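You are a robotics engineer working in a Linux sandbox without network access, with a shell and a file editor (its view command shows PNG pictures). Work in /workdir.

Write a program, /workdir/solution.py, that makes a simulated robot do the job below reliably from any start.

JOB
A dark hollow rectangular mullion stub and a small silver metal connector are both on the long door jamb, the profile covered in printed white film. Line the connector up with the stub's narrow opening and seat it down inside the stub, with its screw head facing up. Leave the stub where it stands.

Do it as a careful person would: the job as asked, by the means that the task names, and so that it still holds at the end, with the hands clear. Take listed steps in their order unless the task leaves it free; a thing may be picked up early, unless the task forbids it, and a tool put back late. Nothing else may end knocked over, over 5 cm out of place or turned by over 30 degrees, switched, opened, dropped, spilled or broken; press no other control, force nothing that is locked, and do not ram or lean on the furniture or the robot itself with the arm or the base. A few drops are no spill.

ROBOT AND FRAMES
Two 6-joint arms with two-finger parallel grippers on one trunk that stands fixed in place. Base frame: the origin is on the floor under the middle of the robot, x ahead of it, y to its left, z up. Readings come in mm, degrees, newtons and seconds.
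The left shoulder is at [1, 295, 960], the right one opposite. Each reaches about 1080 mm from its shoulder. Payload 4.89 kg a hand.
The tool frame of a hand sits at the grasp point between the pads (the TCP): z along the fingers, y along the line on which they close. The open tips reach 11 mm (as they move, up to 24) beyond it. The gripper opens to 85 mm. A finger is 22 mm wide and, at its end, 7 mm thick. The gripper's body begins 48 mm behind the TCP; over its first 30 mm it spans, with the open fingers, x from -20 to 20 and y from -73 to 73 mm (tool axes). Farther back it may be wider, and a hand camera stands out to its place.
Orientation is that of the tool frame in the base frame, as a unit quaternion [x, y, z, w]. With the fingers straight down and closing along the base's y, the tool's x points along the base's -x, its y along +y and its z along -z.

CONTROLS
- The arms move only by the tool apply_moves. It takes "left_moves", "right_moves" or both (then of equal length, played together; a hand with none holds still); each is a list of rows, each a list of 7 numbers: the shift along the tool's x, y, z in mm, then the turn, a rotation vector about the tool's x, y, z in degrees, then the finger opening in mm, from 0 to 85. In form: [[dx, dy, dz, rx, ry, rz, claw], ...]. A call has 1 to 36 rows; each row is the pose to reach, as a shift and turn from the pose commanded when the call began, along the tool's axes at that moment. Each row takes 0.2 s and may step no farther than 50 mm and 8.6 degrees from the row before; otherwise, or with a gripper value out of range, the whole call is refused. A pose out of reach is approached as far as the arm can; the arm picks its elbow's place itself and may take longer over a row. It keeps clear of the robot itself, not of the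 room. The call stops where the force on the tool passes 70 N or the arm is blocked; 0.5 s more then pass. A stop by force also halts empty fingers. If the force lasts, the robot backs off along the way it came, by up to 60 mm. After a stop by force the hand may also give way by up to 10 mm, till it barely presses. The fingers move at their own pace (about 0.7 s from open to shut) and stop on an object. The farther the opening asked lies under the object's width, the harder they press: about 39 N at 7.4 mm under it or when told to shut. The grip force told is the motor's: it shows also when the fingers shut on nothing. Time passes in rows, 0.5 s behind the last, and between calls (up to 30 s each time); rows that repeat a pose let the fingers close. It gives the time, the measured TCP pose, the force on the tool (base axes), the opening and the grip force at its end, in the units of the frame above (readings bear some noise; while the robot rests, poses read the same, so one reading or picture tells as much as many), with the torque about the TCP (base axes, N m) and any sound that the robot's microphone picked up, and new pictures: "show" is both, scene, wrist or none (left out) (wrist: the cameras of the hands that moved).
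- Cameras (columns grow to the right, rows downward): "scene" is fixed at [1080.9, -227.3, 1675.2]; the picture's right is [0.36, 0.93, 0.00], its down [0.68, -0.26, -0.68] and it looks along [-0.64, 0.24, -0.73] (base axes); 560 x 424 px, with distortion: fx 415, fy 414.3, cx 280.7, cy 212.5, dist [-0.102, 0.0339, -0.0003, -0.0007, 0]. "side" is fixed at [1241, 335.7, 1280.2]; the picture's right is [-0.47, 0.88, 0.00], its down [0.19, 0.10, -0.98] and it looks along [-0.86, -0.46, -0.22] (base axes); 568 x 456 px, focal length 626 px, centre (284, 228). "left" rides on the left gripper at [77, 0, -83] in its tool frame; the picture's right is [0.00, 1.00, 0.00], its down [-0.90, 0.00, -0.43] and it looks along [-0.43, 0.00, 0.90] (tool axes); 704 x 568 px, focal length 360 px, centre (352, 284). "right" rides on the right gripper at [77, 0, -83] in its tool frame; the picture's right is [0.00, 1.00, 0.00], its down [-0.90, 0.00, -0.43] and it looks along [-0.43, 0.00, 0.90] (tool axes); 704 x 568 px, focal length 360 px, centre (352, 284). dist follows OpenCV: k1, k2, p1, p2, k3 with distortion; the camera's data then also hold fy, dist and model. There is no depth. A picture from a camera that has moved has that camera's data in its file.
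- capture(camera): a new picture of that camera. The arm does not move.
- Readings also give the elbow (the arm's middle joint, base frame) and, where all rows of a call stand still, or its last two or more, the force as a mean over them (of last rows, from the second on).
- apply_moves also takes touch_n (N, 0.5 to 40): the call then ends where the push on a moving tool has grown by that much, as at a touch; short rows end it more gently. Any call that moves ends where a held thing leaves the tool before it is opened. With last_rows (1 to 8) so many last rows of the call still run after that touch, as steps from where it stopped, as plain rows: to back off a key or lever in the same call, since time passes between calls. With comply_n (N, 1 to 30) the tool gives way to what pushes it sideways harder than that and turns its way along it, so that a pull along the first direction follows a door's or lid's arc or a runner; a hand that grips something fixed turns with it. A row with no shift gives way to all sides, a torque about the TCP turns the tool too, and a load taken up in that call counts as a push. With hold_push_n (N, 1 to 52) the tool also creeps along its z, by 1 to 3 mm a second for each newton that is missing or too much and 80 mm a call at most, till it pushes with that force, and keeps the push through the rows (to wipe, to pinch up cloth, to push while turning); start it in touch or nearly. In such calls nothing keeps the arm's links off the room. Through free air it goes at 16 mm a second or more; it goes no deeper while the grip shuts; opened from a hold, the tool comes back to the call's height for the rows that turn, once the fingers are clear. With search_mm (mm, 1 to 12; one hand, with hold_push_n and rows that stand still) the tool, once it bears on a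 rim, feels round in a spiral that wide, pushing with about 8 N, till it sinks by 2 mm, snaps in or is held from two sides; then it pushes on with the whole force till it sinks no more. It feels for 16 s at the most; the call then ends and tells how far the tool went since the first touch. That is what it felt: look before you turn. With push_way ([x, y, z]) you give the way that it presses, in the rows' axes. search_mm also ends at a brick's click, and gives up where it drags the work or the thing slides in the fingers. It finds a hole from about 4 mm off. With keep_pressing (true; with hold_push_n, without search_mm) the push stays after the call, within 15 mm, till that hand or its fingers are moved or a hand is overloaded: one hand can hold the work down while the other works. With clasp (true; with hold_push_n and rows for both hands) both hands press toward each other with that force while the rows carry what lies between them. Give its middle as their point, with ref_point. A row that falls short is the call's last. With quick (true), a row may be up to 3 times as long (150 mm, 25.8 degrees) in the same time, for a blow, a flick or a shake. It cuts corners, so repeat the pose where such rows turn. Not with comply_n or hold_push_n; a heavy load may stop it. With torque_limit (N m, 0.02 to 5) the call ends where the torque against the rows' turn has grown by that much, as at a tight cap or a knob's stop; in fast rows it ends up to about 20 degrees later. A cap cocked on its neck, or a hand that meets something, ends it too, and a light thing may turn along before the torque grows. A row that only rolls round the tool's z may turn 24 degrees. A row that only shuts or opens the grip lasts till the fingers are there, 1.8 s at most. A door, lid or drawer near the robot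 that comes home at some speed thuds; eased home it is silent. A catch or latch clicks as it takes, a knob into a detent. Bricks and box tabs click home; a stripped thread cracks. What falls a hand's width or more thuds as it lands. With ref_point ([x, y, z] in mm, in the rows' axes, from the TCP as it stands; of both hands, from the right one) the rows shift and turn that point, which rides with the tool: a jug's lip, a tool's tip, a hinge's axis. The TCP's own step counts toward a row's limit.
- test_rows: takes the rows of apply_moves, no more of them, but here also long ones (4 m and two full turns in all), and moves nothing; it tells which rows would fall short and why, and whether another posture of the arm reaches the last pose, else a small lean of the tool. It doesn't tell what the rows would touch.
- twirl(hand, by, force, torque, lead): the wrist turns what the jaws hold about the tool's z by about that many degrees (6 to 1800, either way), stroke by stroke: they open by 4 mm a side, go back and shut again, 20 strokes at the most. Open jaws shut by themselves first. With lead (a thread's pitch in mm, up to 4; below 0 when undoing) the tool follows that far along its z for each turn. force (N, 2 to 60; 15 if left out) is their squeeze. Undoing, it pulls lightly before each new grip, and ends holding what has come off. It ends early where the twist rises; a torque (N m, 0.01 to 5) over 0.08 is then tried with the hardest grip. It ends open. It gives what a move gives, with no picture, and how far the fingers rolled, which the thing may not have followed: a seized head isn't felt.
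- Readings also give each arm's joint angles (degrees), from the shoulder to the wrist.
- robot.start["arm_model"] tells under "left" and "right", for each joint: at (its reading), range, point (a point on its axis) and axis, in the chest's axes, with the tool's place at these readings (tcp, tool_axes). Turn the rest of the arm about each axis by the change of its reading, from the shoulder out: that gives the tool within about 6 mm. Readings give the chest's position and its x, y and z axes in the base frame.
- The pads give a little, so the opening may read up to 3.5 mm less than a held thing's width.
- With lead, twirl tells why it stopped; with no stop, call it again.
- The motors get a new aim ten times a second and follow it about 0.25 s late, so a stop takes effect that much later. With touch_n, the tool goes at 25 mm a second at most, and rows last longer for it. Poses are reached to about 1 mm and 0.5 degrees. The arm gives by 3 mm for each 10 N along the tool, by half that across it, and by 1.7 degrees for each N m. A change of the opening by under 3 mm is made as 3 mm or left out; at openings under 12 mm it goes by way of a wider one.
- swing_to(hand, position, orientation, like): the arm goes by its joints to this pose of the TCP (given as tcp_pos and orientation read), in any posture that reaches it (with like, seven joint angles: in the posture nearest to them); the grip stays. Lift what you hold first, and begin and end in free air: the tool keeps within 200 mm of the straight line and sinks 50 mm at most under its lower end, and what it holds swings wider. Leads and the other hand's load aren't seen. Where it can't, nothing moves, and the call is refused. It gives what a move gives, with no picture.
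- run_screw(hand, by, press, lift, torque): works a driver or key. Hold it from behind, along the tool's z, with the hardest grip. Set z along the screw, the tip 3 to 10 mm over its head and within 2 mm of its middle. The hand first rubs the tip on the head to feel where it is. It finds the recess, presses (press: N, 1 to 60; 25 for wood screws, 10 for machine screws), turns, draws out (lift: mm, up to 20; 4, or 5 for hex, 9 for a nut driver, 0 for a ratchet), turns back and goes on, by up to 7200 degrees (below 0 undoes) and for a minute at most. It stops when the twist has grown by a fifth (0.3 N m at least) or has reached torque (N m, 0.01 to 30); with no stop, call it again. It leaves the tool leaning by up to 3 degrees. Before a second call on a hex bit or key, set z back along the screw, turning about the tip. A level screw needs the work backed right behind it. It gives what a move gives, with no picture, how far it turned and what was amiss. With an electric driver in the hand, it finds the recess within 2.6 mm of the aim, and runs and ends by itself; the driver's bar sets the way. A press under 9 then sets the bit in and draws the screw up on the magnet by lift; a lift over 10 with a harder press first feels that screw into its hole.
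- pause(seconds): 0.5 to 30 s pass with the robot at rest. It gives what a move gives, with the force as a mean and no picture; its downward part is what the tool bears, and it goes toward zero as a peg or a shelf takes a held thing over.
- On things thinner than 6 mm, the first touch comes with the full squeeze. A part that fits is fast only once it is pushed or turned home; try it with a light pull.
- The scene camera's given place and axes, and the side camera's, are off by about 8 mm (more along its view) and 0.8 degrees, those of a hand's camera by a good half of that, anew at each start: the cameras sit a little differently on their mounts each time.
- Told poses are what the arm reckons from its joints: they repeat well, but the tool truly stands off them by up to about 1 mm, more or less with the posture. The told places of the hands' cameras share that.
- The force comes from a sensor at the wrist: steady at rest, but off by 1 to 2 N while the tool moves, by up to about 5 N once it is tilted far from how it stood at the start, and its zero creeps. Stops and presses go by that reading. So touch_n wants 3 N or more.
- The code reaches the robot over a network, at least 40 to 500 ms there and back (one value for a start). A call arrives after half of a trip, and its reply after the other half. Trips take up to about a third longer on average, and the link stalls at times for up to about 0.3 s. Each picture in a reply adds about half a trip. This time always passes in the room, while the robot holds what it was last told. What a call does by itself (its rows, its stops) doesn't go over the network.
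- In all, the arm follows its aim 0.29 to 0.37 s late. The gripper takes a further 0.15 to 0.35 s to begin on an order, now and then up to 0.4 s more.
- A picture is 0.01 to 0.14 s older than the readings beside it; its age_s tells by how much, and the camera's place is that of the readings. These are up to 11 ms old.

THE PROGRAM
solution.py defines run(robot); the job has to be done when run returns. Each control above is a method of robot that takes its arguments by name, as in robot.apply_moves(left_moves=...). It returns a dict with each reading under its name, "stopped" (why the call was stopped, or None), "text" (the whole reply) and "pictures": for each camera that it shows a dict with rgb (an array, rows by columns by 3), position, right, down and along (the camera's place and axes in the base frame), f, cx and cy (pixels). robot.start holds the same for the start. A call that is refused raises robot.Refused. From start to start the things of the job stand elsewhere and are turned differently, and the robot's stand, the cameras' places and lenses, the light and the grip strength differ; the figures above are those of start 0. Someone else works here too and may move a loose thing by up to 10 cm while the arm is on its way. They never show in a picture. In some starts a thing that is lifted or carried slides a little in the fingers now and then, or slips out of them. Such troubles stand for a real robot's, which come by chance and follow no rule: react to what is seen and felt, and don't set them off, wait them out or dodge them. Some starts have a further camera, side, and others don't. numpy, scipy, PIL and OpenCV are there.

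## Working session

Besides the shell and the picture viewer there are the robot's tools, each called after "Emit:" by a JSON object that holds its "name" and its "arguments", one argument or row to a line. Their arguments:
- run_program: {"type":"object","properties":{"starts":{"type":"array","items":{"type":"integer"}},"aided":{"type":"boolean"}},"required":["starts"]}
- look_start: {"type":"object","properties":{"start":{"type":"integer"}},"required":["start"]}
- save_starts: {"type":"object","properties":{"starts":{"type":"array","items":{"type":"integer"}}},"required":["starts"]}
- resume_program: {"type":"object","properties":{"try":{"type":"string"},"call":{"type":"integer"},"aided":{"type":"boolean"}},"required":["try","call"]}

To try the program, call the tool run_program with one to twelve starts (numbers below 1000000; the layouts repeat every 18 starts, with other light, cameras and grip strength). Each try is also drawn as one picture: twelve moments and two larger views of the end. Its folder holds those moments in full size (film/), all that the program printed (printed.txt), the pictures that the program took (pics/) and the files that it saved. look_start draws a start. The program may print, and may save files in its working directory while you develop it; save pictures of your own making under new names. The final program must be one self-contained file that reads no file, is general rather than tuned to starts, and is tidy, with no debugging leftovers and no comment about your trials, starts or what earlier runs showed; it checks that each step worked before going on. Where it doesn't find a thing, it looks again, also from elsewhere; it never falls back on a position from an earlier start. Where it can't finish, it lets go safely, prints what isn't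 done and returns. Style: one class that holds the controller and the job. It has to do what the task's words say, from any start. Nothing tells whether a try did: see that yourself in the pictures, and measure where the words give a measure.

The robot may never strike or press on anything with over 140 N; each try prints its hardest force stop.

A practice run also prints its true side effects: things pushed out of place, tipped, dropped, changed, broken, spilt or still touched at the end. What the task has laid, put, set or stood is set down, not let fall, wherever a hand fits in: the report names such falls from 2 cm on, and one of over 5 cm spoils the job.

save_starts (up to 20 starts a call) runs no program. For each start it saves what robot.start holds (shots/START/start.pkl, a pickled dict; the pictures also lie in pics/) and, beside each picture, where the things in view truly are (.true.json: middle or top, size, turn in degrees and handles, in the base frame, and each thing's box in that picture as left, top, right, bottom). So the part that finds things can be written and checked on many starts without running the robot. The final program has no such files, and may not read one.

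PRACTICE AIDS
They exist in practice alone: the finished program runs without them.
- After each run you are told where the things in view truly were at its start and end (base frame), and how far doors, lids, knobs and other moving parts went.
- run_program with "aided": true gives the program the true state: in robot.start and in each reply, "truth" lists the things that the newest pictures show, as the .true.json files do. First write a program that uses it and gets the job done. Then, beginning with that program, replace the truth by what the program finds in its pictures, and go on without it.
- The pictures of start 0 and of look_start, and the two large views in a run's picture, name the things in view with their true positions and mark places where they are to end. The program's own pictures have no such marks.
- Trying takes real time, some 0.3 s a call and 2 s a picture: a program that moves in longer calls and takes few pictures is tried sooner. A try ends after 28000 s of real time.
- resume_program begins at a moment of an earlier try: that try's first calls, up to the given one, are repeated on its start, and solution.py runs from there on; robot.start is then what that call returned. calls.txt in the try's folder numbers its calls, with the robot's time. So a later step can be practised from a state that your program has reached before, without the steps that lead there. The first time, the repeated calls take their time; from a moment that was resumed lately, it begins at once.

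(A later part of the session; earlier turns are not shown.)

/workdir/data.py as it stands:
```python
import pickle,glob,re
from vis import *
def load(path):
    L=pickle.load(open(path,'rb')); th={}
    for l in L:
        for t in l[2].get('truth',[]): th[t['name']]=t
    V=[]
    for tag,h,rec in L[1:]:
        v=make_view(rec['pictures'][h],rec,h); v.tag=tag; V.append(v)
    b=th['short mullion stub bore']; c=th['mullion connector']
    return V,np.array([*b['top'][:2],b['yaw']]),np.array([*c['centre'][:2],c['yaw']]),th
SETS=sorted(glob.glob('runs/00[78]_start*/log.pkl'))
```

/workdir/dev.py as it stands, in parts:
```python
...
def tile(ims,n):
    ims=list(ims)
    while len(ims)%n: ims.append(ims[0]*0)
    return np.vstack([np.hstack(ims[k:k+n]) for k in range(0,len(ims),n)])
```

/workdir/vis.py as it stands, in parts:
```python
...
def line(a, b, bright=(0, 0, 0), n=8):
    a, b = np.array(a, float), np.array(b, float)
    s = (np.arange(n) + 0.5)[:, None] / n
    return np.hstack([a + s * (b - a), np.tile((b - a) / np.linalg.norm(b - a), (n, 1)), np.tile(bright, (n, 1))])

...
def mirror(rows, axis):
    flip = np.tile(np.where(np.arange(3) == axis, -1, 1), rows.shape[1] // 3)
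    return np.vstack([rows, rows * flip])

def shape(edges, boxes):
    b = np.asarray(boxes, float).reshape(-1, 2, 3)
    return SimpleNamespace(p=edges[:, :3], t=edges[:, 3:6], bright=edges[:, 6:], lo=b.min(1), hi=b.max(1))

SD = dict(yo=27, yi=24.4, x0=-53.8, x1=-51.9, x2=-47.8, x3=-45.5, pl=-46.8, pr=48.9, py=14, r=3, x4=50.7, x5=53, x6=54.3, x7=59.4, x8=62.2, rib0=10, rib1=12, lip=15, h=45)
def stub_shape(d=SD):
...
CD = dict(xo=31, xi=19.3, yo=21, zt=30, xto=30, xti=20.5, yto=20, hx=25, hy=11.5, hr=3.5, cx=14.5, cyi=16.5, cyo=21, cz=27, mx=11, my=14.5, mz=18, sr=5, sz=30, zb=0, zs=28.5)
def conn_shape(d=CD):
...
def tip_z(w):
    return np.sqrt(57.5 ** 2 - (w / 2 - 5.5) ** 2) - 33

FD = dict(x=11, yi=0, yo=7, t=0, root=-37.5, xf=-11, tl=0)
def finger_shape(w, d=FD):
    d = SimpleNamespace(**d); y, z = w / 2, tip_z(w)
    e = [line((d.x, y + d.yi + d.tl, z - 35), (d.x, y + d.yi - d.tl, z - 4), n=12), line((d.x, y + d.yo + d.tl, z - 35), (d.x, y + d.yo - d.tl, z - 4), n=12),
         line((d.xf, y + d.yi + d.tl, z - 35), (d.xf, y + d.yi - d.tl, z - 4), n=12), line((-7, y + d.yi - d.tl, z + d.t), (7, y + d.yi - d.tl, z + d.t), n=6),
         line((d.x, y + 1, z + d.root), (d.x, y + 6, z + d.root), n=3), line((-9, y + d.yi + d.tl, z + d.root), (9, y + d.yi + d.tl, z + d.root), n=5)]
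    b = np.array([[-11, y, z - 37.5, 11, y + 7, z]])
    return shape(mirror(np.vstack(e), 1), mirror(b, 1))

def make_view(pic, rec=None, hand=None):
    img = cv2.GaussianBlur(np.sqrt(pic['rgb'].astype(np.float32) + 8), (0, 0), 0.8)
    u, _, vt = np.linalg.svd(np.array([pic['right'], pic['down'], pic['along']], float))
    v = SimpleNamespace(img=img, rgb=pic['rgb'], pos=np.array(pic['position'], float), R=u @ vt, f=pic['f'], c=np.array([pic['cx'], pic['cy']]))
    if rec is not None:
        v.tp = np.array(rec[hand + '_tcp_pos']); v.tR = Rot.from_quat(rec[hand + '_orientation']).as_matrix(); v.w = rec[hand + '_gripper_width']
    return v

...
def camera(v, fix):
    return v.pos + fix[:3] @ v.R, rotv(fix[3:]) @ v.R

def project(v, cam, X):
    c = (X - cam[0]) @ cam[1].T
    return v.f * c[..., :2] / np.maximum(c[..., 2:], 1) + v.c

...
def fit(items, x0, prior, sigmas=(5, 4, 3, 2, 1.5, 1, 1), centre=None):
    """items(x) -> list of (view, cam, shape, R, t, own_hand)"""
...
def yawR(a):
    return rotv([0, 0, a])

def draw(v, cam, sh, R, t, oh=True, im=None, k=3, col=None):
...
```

```bash
cd /workdir; cat > cal2.py <<'EOF'
from data import *
import functools,sys
cal=pickle.load(open('cal1.pkl','rb'))
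D=[load(p) for p in SETS]
sd,cd,fd=dict(SD),dict(CD),dict(FD)
X=[]
for p,(V,st,co,th) in zip(SETS,D):
    X.append(np.r_[cal[p],co])
def mk(V,S,C,F,x,use=(1,1,1)):
    out=[]
    for v in V:
        cam=camera(v,x[:6])
        if use[0] and (v.tag=='stub' or v is V[0]): out.append((v,cam,S,yawR(x[9]),x[6:9],True))
        if use[1] and v.tag=='conn': out.append((v,cam,C,yawR(x[12]),np.array([x[10],x[11],x[8]]),True))
        if use[2]: out.append((v,cam,F,v.tR,v.tp,False))
    return out
for it in range(4):
    S,C=stub_shape(sd),conn_shape(cd); F=finger_shape(85.2,fd)
    for k,(V,st,co,th) in enumerate(D):
        if it==0:
            X[k],Q,H=fit(lambda x:mk(V,S,C,F,x,(0,1,0)),X[k],[0]*10+[2,2,2],sigmas=(3,2,1.5,1,1))
        else:
            X[k],Q,H=fit(lambda x:mk(V,S,C,F,x,(1,1,it>1)),X[k],[10,10,10,1,1,1,10,10,5,10,5,5,5],sigmas=(1.5,1,1))
    for name,d,build,use in (('s',sd,stub_shape,(1,0,0)),('c',cd,conn_shape,(0,1,0)),('f',fd,lambda d:finger_shape(85.2,d),(0,0,1))):
        keys=list(d)
        def items(y):
            sh=build(dict(zip(keys,y)))
            return [i for k,(V,*_) in enumerate(D) for i in mk(V,sh,sh,sh,X[k],use)]
        y,Q,H=fit(items,[d[k] for k in keys],[0 if (name,k) in (('s','h'),) else 1.5 for k in keys],sigmas=(3,2,1.5,1,1) if it==0 and name!='s' else (1.5,1,1))
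        d.update(zip(keys,map(float,y.round(2))))
        if it in (0,3): print(it,name,d,np.mean([q[0] for q in Q]).round(3),flush=True)
for p,x,(V,st,co,th) in zip(SETS,X,D): print(p[5:17],x[:6].round(2),(x[6:10]-[st[0],st[1],975,st[2]]).round(1),(x[10:]-co).round(1))
pickle.dump((dict(zip(SETS,X)),sd,cd,fd),open('cal2.pkl','wb'))
EOF
time python3 cal2.py
```

```text
0 s {'yo': 26.87, 'yi': 24.17, 'x0': -54.08, 'x1': -51.89, 'x2': -48.22, 'x3': -45.57, 'pl': -47.23, 'pr': 49.28, 'py': 13.89, 'r': 3.04, 'x4': 50.59, 'x5': 53.38, 'x6': 54.3, 'x7': 59.43, 'x8': 62.57, 'rib0': 9.69, 'rib1': 12.09, 'lip': 15.0, 'h': 45.0} 0.724
0 c {'xo': 30.81, 'xi': 17.73, 'yo': 20.47, 'zt': 29.57, 'xto': 29.76, 'xti': 20.33, 'yto': 19.81, 'hx': 24.31, 'hy': 11.0, 'hr': 3.61, 'cx': 14.55, 'cyi': 16.3, 'cyo': 20.43, 'cz': 25.85, 'mx': 11.1, 'my': 15.13, 'mz': 21.1, 'sr': 4.41, 'sz': 31.31, 'zb': 2.14, 'zs': 28.5} 0.622
0 f {'x': 9.72, 'yi': 1.06, 'yo': 7.35, 't': 4.08, 'root': -37.5, 'xf': -13.54, 'tl': 0.01} 0.323
3 s {'yo': 26.88, 'yi': 24.21, 'x0': -54.38, 'x1': -52.1, 'x2': -48.48, 'x3': -45.77, 'pl': -47.43, 'pr': 49.39, 'py': 13.92, 'r': 3.05, 'x4': 50.7, 'x5': 53.55, 'x6': 54.3, 'x7': 59.58, 'x8': 62.78, 'rib0': 9.7, 'rib1': 12.11, 'lip': 15.0, 'h': 45.0} 0.735
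3 c {'xo': 30.71, 'xi': 17.82, 'yo': 20.52, 'zt': 29.5, 'xto': 29.65, 'xti': 20.41, 'yto': 19.38, 'hx': 24.33, 'hy': 10.97, 'hr': 3.63, 'cx': 14.54, 'cyi': 16.36, 'cyo': 20.52, 'cz': 25.39, 'mx': 11.06, 'my': 15.01, 'mz': 21.43, 'sr': 4.36, 'sz': 31.27, 'zb': 1.66, 'zs': 28.5} 0.704
3 f {'x': 8.35, 'yi': 1.18, 'yo': 8.11, 't': 4.09, 'root': -37.04, 'xf': -13.81, 'tl': -0.01} 0.409
007_start1/l [-3.29 -0.95  0.96  0.27  0.19 -0.07] [ 0.8 -0.7 -0.7 -0.4] [-0.2 -1.   0.4]
007_start11/ [ 2.04  1.8   3.56 -0.17  0.33 -0.09] [-0.8 -1.  -0.8 -0.3] [-0.5  0.4  0.4]
007_start12/ [ 3.13 -2.6  -3.43 -0.2  -0.23  0.33] [-0.9  0.3 -0.9 -0.3] [-1.4 -1.5  0.1]
007_start2/l [-1.27  5.66  1.49 -0.01 -0.09  0.23] [ 0.4 -0.6 -0.2 -0.4] [-0.4 -0.2 -0. ]
007_start5/l [ 0.21  2.48 -4.59 -0.18 -0.46 -0.12] [ 0.1  0.5 -0.6 -0.3] [-0.1 -0.9  0.3]
007_start9/l [ 4.12 -1.33 -2.87  0.54 -0.07 -0.44] [-0.8  0.6 -1.2  0.4] [-0.3 -0.4 -0. ]
008_start0/l [-2.75 -2.65 -2.24  0.09 -0.54  0.22] [ 0.4 -1.3 -0.4 -0.4] [-0.2 -0.5  0.1]
008_start10/ [ 3.17 -2.48  3.2   0.62 -0.41 -0.07] [ 1.3  0.5 -0.2  0.3] [ 0.1 -0.7  0.6]
008_start13/ [-0.95  2.63 -2.48  0.09 -0.32  0.38] [-1.3 -0.4 -0.5  0.2] [ 0.2 -0.6 -0. ]
008_start14/ [-0.87 -2.18  1.46  0.85  0.18 -0.7 ] [ 0.9  1.9  0.3 -0.6] [ 0.4  1.7 -0.4]
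008_start15/ [-2.92 -0.04  5.55 -0.18 -0.44 -0.17] [ 0.9  0.5 -0.1 -0.2] [-0.4 -0.5  0.2]
008_start16/ [-0.96  4.78 -0.15  0.37 -0.41  0.39] [-1.1  0.5  0.3  0.5] [-0.  -0.1 -0. ]
008_start17/ [ 2.61  2.01 -1.18  0.22 -0.05 -0.78] [ 0.7  0.3 -0.6 -0.4] [-0.5  0.3 -0.4]
008_start22/ [-4.15 -0.47 10.14  0.02 -0.15 -0.12] [ 0.3 -0.9 -0.2  0.3] [-0.6 -0.8  0.3]
008_start3/l [-3.22  1.22 -9.23 -0.05 -0.31  0.72] [-1.   1.2  1.9  0.9] [-1.1 -0.5  1.2]
008_start6/l [-6.21 -3.2  -0.9   0.14  0.21 -0.14] [-0.3  0.6  0.1  0.3] [ 0.4 -0.7  0.6]
008_start7/l [  1.49  -0.41 -12.21   0.07  -0.06  -0.2 ] [-1.2 -2.  -0.8 -0. ] [-0.4 -0.7 -0.5]
008_start8/l [-4.74  1.72 -0.54  0.19 -0.3  -0.58] [-0.9  0.9  0.6  0.2] [ 0.1 -0.4  0.1]
real	0m11.877s
user	0m13.820s
sys	0m0.937s
```

```bash
cd /workdir; sed -i 's/(1,1,it>1)/(1,1,0)/' cal2.py; python3 cal2.py | sed -n 4,6p; cat > show.py <<'EOF'
from data import *
from dev import tile
X,sd,cd,fd=pickle.load(open('cal2.pkl','rb'))
ims=[];ims2=[]
for p in SETS[0:8]:
    V,st,co,th=load(p); x=X[p]; v=V[4]; cam=camera(v,x[:6])
    v.rgb=(255*(v.rgb/255.)**.6).astype(np.uint8)
    im=draw(v,cam,finger_shape(85.2),v.tR,v.tp,False,k=2,col=(0,255,0))
    q=(project(v,cam,v.tp+v.tR@[0,-45,-8])*2).astype(int)
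    im=np.pad(im,((0,200),(0,0),(0,0)))
    ims.append(im[q[1]-200:q[1]+220,q[0]-200:q[0]+200])
    im=draw(v,cam,conn_shape(cd),yawR(x[12]),np.array([x[10],x[11],x[8]]),k=2)
    q=(project(v,cam,np.array([x[10],x[11],990]))*2).astype(int)
    ims2.append(im[q[1]-180:q[1]+180,q[0]-200:q[0]+200])
cv2.imwrite('v/a.png',np.vstack([tile(ims,4),tile(ims2,4)]))
EOF
python3 show.py
```

```text
3 s {'yo': 26.88, 'yi': 24.2, 'x0': -54.34, 'x1': -52.09, 'x2': -48.45, 'x3': -45.76, 'pl': -47.41, 'pr': 49.38, 'py': 13.92, 'r': 3.05, 'x4': 50.69, 'x5': 53.55, 'x6': 54.3, 'x7': 59.57, 'x8': 62.78, 'rib0': 9.7, 'rib1': 12.11, 'lip': 15.0, 'h': 45.0} 0.741
3 c {'xo': 30.68, 'xi': 17.81, 'yo': 20.53, 'zt': 29.52, 'xto': 29.64, 'xti': 20.41, 'yto': 19.36, 'hx': 24.33, 'hy': 10.97, 'hr': 3.63, 'cx': 14.54, 'cyi': 16.36, 'cyo': 20.53, 'cz': 25.37, 'mx': 11.06, 'my': 15.01, 'mz': 21.42, 'sr': 4.36, 'sz': 31.29, 'zb': 1.6, 'zs': 28.5} 0.702
3 f {'x': 9.15, 'yi': 0.49, 'yo': 7.57, 't': 2.53, 'root': -37.41, 'xf': -12.36, 'tl': -0.0} 0.374
```

View /workdir/v/a.png

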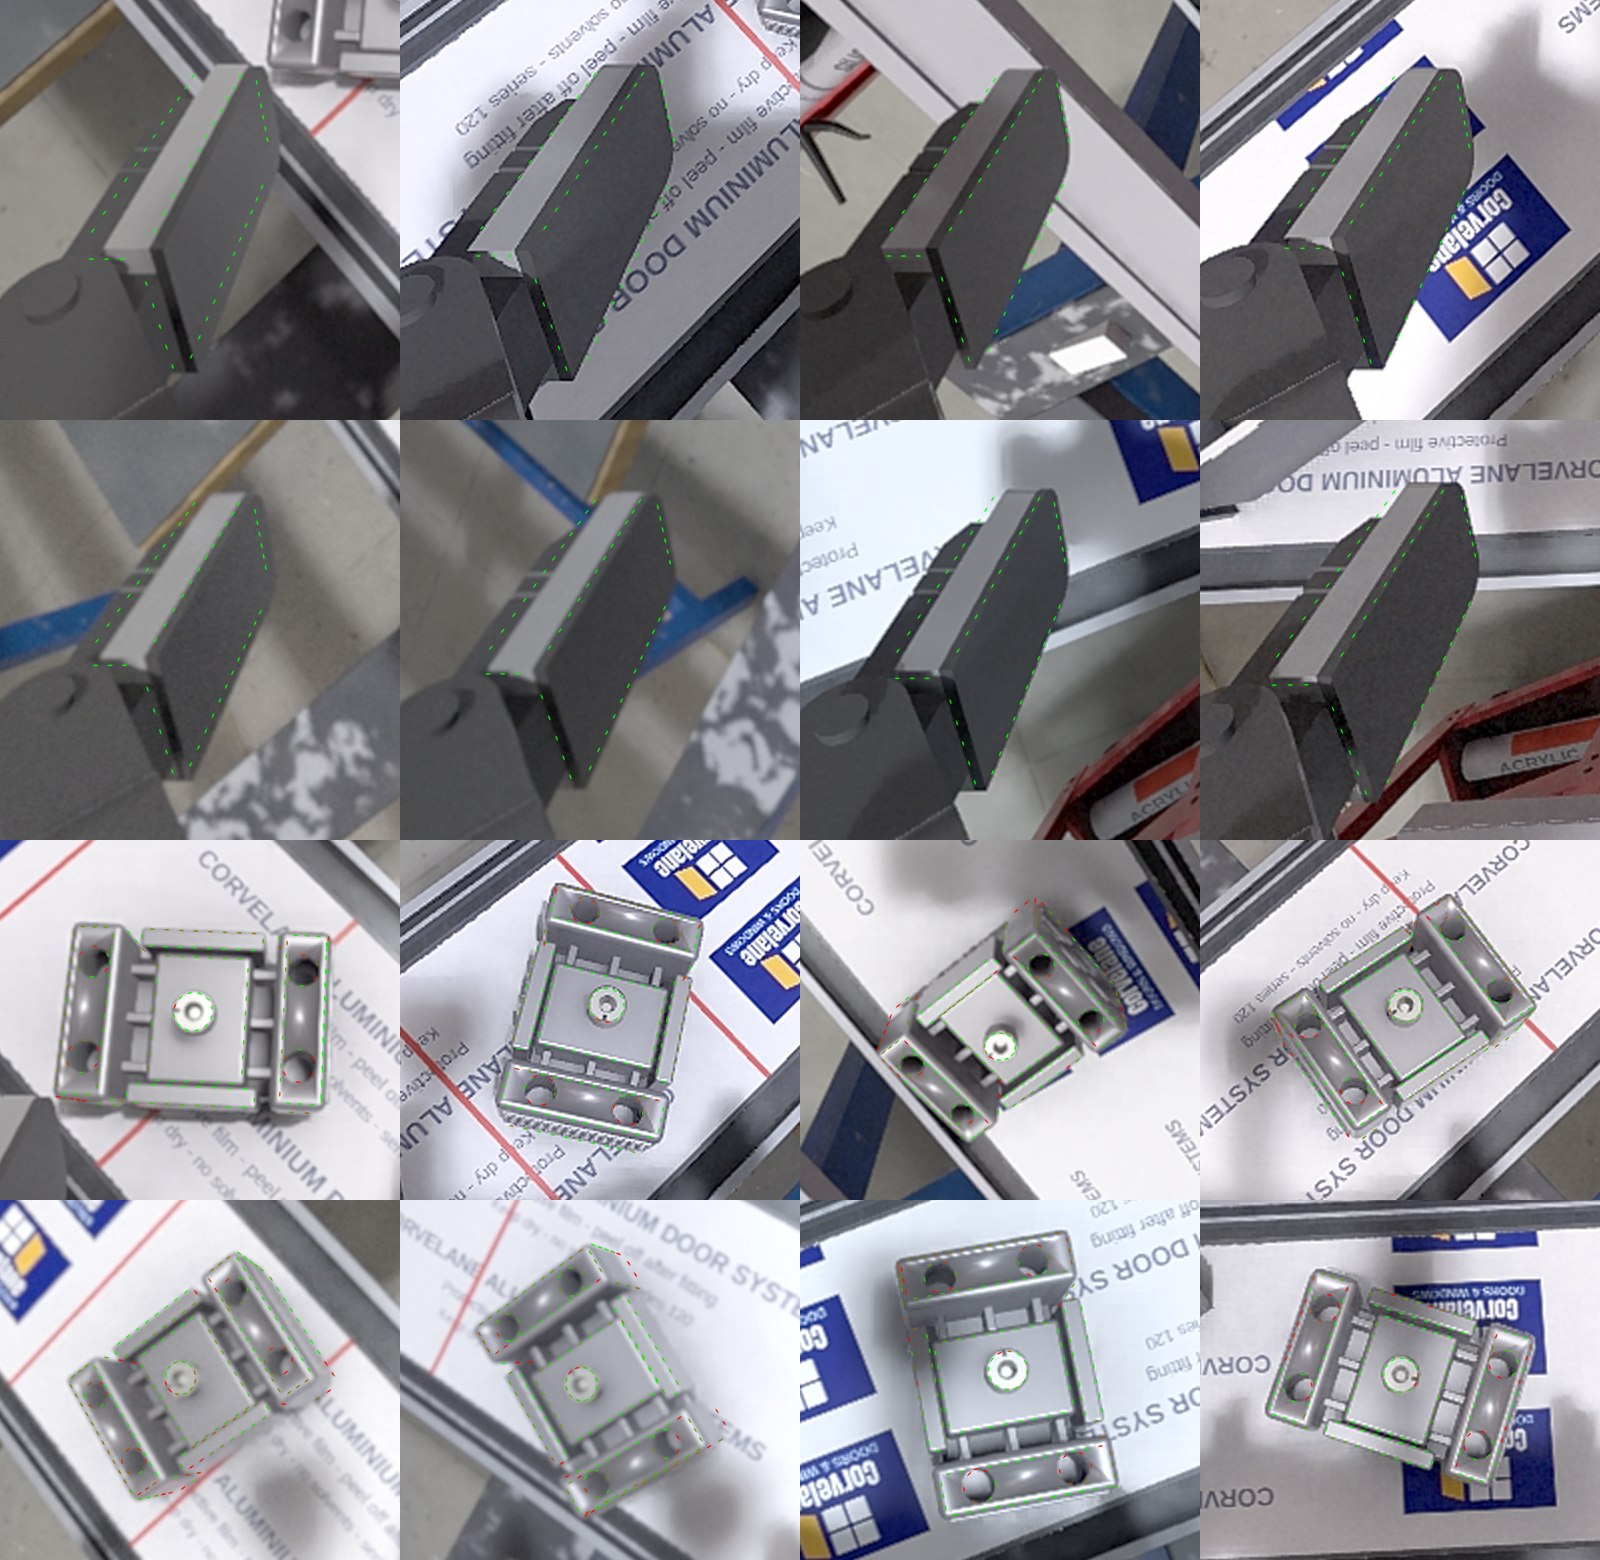

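```bash
cd /workdir; python3 - <<'EOF'
import re
s=open('vis.py').read()
a=s.index('FD = dict'); b=s.index('def make_view')
s=s[:a]+'''FD = dict(yr=1.3, yo=7, yf=0, t=0, tc=-1.5, root=-37.5)
def finger_shape(w, d=FD):
    d = SimpleNamespace(**d); y, z = w / 2, tip_z(w)
    e = [line((11, y + d.yr, z - 35), (11, y + d.yr, z - 6), (0, 1, 0), n=10), line((11, y + d.yo, z - 35), (11, y + d.yo, z - 18), (0, -1, 0), n=6),
         line((11, y + d.yo, z - 13), (11, y + d.yo, z - 5), n=3),
         line((-11, y + d.yf, z - 35), (-11, y + d.yf, z - 6), n=10), line((-6, y + d.yf, z + d.t), (6, y + d.yf, z + d.t), n=5),
         line((11, y + 2, z + d.root), (11, y + 6, z + d.root), (0, 0, 1), n=4), line((10, y + 1.5, z + d.tc), (10, y + 6, z + d.tc), n=4)]
    return shape(mirror(np.vstack(e), 1), np.zeros((0, 6)))

'''+s[b:]
open('vis.py','w').write(s)
EOF
cat > cal3.py <<'EOF'
from data import *
X,sd,cd,_=pickle.load(open('cal2.pkl','rb'))
D=[load(p) for p in SETS]; fd=dict(FD)
S,C=stub_shape(sd),conn_shape(cd)
def mk(V,F,x,use=(1,1,1)):
    out=[]
    for v in V:
        cam=camera(v,x[:6])
        if use[0] and (v.tag=='stub' or v is V[0]): out.append((v,cam,S,yawR(x[9]),x[6:9],True))
        if use[1] and v.tag=='conn': out.append((v,cam,C,yawR(x[12]),np.array([x[10],x[11],x[8]]),True))
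        if use[2]: out.append((v,cam,F,v.tR,v.tp,False))
    return out
Y={p:X[p].copy() for p in SETS}
for it in range(4):
    F=finger_shape(85.2,fd)
    for p,(V,*_) in zip(SETS,D):
        Y[p],Q,H=fit(lambda x:mk(V,F,x,(0,0,1)),Y[p],[3,3,3,.01,.01,.01]+[0]*7,sigmas=(6,5,4,3,2,1.5,1,1) if it==0 else (2,1,1))
    keys=list(fd)
    def items(y):
        sh=finger_shape(85.2,dict(zip(keys,y)))
        return [i for p,(V,*_) in zip(SETS,D) for i in mk(V,sh,Y[p],(0,0,1))]
    y,Q,H=fit(items,[fd[k] for k in keys],[1.5]*len(keys),sigmas=(3,2,1.5,1,1))
    fd.update(zip(keys,map(float,y.round(2))))
    dd=np.array([Y[p][:3]-X[p][:3] for p in SETS])
    print(fd,np.mean([q[0] for q in Q]).round(3),dd.mean(0).round(2),dd.std(0).round(2))
print(dd.round(1).T)
F=finger_shape(85.2,fd)
for p,(V,st,co,th) in zip(SETS,D):
    x,Q,H=fit(lambda x:mk(V,F,x),Y[p],[10,10,10,1,1,1,10,10,5,10,5,5,5],sigmas=(3,2,1.5,1,1))
    Y[p]=x
    print(p[5:17],x[:6].round(2),(x[6:10]-[st[0],st[1],975,st[2]]).round(1),(x[10:]-co).round(1),np.mean([q[0] for q in Q]).round(2))
pickle.dump((Y,sd,cd,fd),open('cal3.pkl','wb'))
EOF
time python3 cal3.py; sed -i 's/cal2.pkl/cal3.pkl/; s/finger_shape(85.2)/finger_shape(85.2,fd)/' show.py; python3 show.py;  python3 -c "
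import cv2; cv2.imwrite('/workdir/v/a.png',cv2.imread('/workdir/v/a.png')[:840])"
```

```text
{'yr': 1.42, 'yo': 6.61, 'yf': 0.09, 't': 0.3, 'tc': -1.75, 'root': -37.41} 0.56 [-0.28 -0.02 -1.34] [0.52 0.4  0.75]
{'yr': 1.44, 'yo': 6.61, 'yf': 0.09, 't': 0.34, 'tc': -1.82, 'root': -37.39} 0.569 [-0.29  0.01 -1.28] [0.53 0.41 0.79]
{'yr': 1.44, 'yo': 6.61, 'yf': 0.1, 't': 0.35, 'tc': -1.83, 'root': -37.39} 0.569 [-0.3   0.01 -1.27] [0.53 0.42 0.8 ]
{'yr': 1.44, 'yo': 6.61, 'yf': 0.1, 't': 0.34, 'tc': -1.83, 'root': -37.39} 0.569 [-0.3   0.01 -1.27] [0.53 0.42 0.8 ]
[[-1.3  0.   0.1  0.  -0.8 -0.4 -0.1  0.4 -0.  -0.5 -0.  -0.5 -0.1 -0.1
  -1.6  0.3 -0.8  0.1]
 [ 0.4 -0.1 -0.2  0.3  0.7 -0.1 -0.1  0.1 -0.1 -0.3 -0.   0.8 -0.9  0.2
  -0.6 -0.4  0.4  0.1]
 [-2.1 -1.6 -1.2 -1.5 -1.2 -1.4 -1.3 -1.3 -1.8 -0.9 -1.  -0.9 -1.7 -1.7
   1.7 -1.3 -1.9 -1.7]]
007_start1/l [-4.97 -0.5  -0.48  0.25 -0.27 -0.08] [ 0.7 -0.5  0.3 -0.4] [-0.5 -0.3  0.4] 0.64
007_start11/ [ 2.21  2.01  2.57 -0.19  0.4  -0.07] [-0.9 -1.  -0.2 -0.4] [-0.7  0.1  0.4] 0.6
007_start12/ [ 3.2  -2.48 -4.18 -0.2  -0.21  0.3 ] [-0.9  0.4 -0.5 -0.3] [-1.4 -1.5  0.1] 0.6
007_start2/l [-1.48  5.58  0.41  0.01 -0.15  0.35] [ 0.5 -0.5  0.3 -0.3] [-0.4 -0.2  0.1] 0.69
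007_start5/l [ 0.03  3.13 -4.86 -0.38 -0.49 -0.36] [ 0.1  0.4 -0.4 -0.6] [-0.1 -0.8  0. ] 0.53
007_start9/l [ 3.38 -1.   -4.01  0.47 -0.3  -0.42] [-0.7  0.6 -0.7  0.5] [-0.5 -0.3 -0.1] 0.58
008_start0/l [-2.56 -2.84 -3.22  0.18 -0.48  0.22] [ 0.4 -1.3  0.1 -0.4] [-0.2 -0.5 -0. ] 0.68
008_start10/ [ 3.36 -2.02  2.01  0.5  -0.31 -0.07] [1.1 0.4 0.5 0.3] [-0.2 -0.7  0.7] 0.62
008_start13/ [-0.49  2.87 -4.06  0.07 -0.13  0.37] [-1.5 -0.5  0.4  0.2] [-0.1 -0.6  0.1] 0.67
008_start14/ [-2.48 -2.36  0.6   0.91 -0.27 -0.05] [0.7 2.1 0.7 0.1] [0.3 1.8 0.2] 0.71
008_start15/ [-2.66 -0.42  4.45 -0.03 -0.36 -0.18] [ 0.8  0.5  0.5 -0.2] [-0.5 -0.5  0.3] 0.62
008_start16/ [-1.34  5.33 -1.19  0.21 -0.54  0.36] [-1.2  0.5  1.   0.5] [-0.1 -0.  -0.1] 0.61
008_start17/ [ 2.6   0.83 -1.73  0.57 -0.06 -0.84] [ 0.7  0.3 -0.3 -0.4] [-0.5  0.3 -0.5] 0.58
008_start22/ [-4.22 -0.42  8.67  0.09 -0.17 -0.02] [ 0.2 -0.7  0.8  0.4] [-0.9 -0.8  0.4] 0.64
008_start3/l [-4.55  0.09 -8.61  0.2  -0.58  0.33] [-0.6  0.9  1.   0.5] [-0.7 -0.6  0.9] 0.68
008_start6/l [-5.89 -3.4  -2.04  0.27  0.31 -0.07] [-0.4  0.5  0.8  0.4] [ 0.1 -0.7  0.6] 0.67
008_start7/l [ 6.700e-01  9.000e-02 -1.362e+01 -1.000e-02 -2.900e-01 -2.800e-01] [-1.3 -2.  -0.  -0.1] [-0.4 -0.5 -0.6] 0.61
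008_start8/l [-3.99  1.9  -1.72  0.15 -0.09 -0.62] [-0.9  0.8  1.5  0.2] [-0.  -0.3  0.1] 0.63
real	0m8.331s
user	0m7.622s
sys	0m0.856s
```

View /workdir/v/a.png

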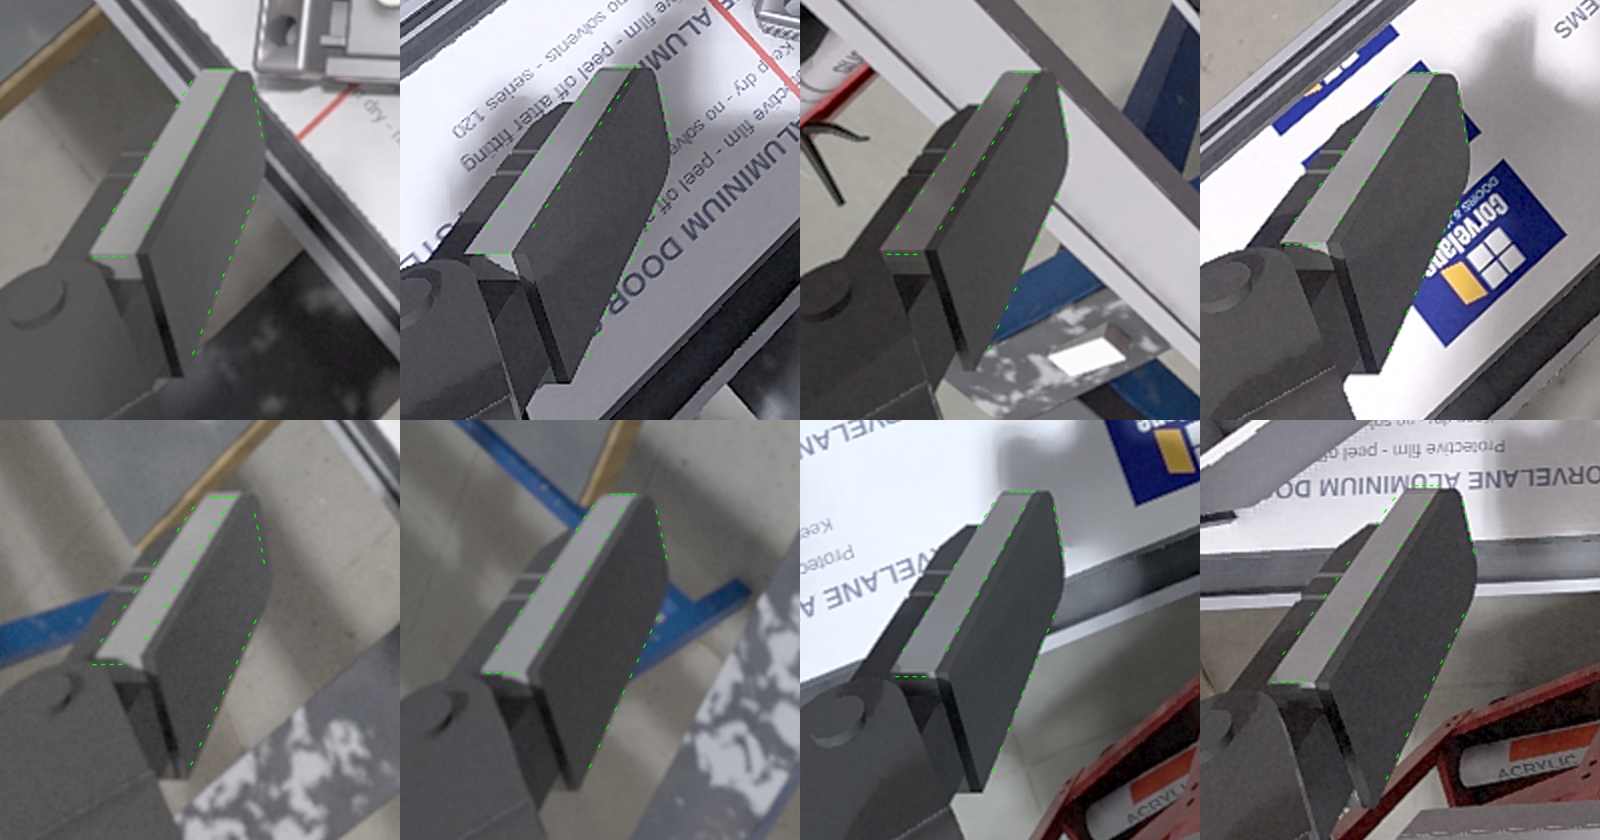

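```bash
cd /workdir; cat > show2.py <<'EOF'
from data import *
from dev import tile
X,sd,cd,fd=pickle.load(open('cal3.pkl','rb'))
F=finger_shape(85.2,fd); ims=[]
for p in (SETS[4],SETS[12],SETS[14]):
    V,st,co,th=load(p); x=X[p]
    for v in V:
        y,Q,H=fit(lambda x:[(v,camera(v,x),F,v.tR,v.tp,False)],x[:6],[3,3,3,.3,.3,.3],sigmas=(4,3,2,1.5,1,1))
        print(p[5:16],v.tag,v.w,(y-x[:6]).round(1),round(float(Q[0][0]),2), v.tR[2].round(2))
    for v in (V[0],V[4]):
        cam=camera(v,x[:6])
        v.rgb=(255*(v.rgb/255.)**.6).astype(np.uint8)
        im=draw(v,cam,F,v.tR,v.tp,False,k=2,col=(0,255,0))
        ims.append(im[620:1100,250:1160])
cv2.imwrite('v/a.png',tile(ims,2))
EOF
python3 show2.py
```

```text
007_start5/ survey 85.3 [-0.1  0.5 -0.9  0.  -0.   0.3] 0.85 [ 0.43  0.   -0.9 ]
007_start5/ survey 85.3 [ 0.5  0.4 -1.1  0.   0.1  0.2] 0.81 [ 0.43 -0.01 -0.9 ]
007_start5/ survey 85.3 [-0.3  0.4 -1.4  0.1  0.   0.2] 0.86 [ 0.43 -0.28 -0.86]
007_start5/ conn 85.3 [-0.2  0.5 -1.1  0.   0.1  0.4] 0.81 [ 0.53 -0.36 -0.77]
007_start5/ conn 85.3 [-0.7  0.  -0.5  0.1  0.1  0.4] 0.83 [ 0.4  -0.35 -0.85]
007_start5/ conn 85.3 [-0.4  0.6 -0.9  0.   0.2  0.4] 0.81 [ 0.6 -0.  -0.8]
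007_start5/ conn 85.3 [-0.1  0.4 -1.  -0.   0.2  0.3] 0.75 [ 0.68  0.01 -0.73]
007_start5/ stub 85.3 [ 0.4 -0.1 -0.5 -0.1  0.2  0.3] 0.83 [-0.  0. -1.]
007_start5/ stub 85.3 [ 0.5  0.1 -1.1 -0.1  0.1  0.4] 0.76 [ 0.58 -0.26 -0.77]
007_start5/ stub 85.3 [ 1.3 -0.1 -0.3 -0.2  0.2  0.4] 0.82 [ 0.4   0.28 -0.87]
007_start5/ stub 85.3 [ 0.1  0.5 -1.  -0.1 -0.   0.4] 0.75 [ 0.7  -0.22 -0.68]
008_start17 survey 85.2 [ 0.1  0.2  0.2 -0.1 -0.1  0.2] 0.84 [ 0.43  0.   -0.9 ]
008_start17 survey 85.2 [-0.1 -0.3 -0.2 -0.  -0.1  0.2] 0.83 [ 0.43  0.   -0.9 ]
008_start17 survey 85.2 [-0.6  0.3 -0.7 -0.1 -0.1  0.3] 0.84 [ 0.43 -0.28 -0.86]
008_start17 conn 85.2 [-0.5  0.4 -0.6 -0.1  0.   0.4] 0.8 [ 0.51 -0.29 -0.81]
008_start17 conn 85.2 [-0.5  0.1  0.3 -0.1 -0.1  0.2] 0.78 [ 0.29 -0.29 -0.91]
008_start17 conn 85.2 [ 0.4  0.2 -0.2 -0.1  0.1  0.4] 0.84 [ 0.67 -0.   -0.74]
008_start17 conn 85.2 [ 0.4  1.  -0.4 -0.  -0.   0.3] 0.81 [ 0.45  0.25 -0.86]
008_start17 stub 85.2 [-0.1  0.9 -0.5 -0.1 -0.1  0.2] 0.76 [ 0.65 -0.05 -0.75]
008_start17 stub 85.2 [-0.7  1.  -0.1 -0.1 -0.   0.3] 0.77 [ 0.21 -0.   -0.98]
008_start17 stub 85.2 [-0.9  0.1  0.1 -0.1 -0.1  0.3] 0.84 [ 0.5   0.   -0.87]
008_start17 stub 85.2 [-1.3  0.5 -0.4 -0.2 -0.1  0.3] 0.84 [ 0.3  -0.   -0.96]
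008_start3/ survey 85.1 [ 0.6  0.5 -0.4 -0.1  0.2 -0.1] 0.89 [ 0.43 -0.   -0.9 ]
008_start3/ survey 85.1 [ 0.6  0.2 -0.2  0.   0.1 -0.2] 0.8 [ 0.43  0.   -0.9 ]
008_start3/ survey 85.1 [ 0.2  0.  -1.2 -0.   0.2 -0.1] 0.87 [ 0.43 -0.28 -0.86]
008_start3/ conn 85.1 [ 0.6  0.1  0.5  0.   0.2 -0.1] 0.87 [ 0.35 -0.   -0.94]
008_start3/ conn 85.1 [ 0.3 -0.1 -0.3 -0.   0.2 -0. ] 0.91 [ 0.2   0.   -0.98]
008_start3/ conn 85.1 [ 0.5 -0.5  0.1 -0.1  0.2 -0.1] 0.79 [ 0.48 -0.   -0.88]
008_start3/ conn 85.1 [ 0.4 -0.2 -0.   0.   0.2 -0. ] 0.9 [ 0.44  0.   -0.9 ]
008_start3/ stub 85.1 [ 1.6  0.5 -0.2 -0.1  0.1 -0.1] 0.81 [-0.08  0.18 -0.98]
008_start3/ stub 85.1 [ 0.5 -0.2  0.   0.   0.2 -0.2] 0.9 [ 0.46 -0.   -0.89]
008_start3/ stub 85.1 [ 0.7  0.4 -0.2 -0.1  0.2 -0.1] 0.85 [ 0.42 -0.   -0.91]
008_start3/ stub 85.1 [ 0.7  0.4  0.1 -0.   0.  -0.2] 0.77 [-0.12 -0.   -0.99]
```

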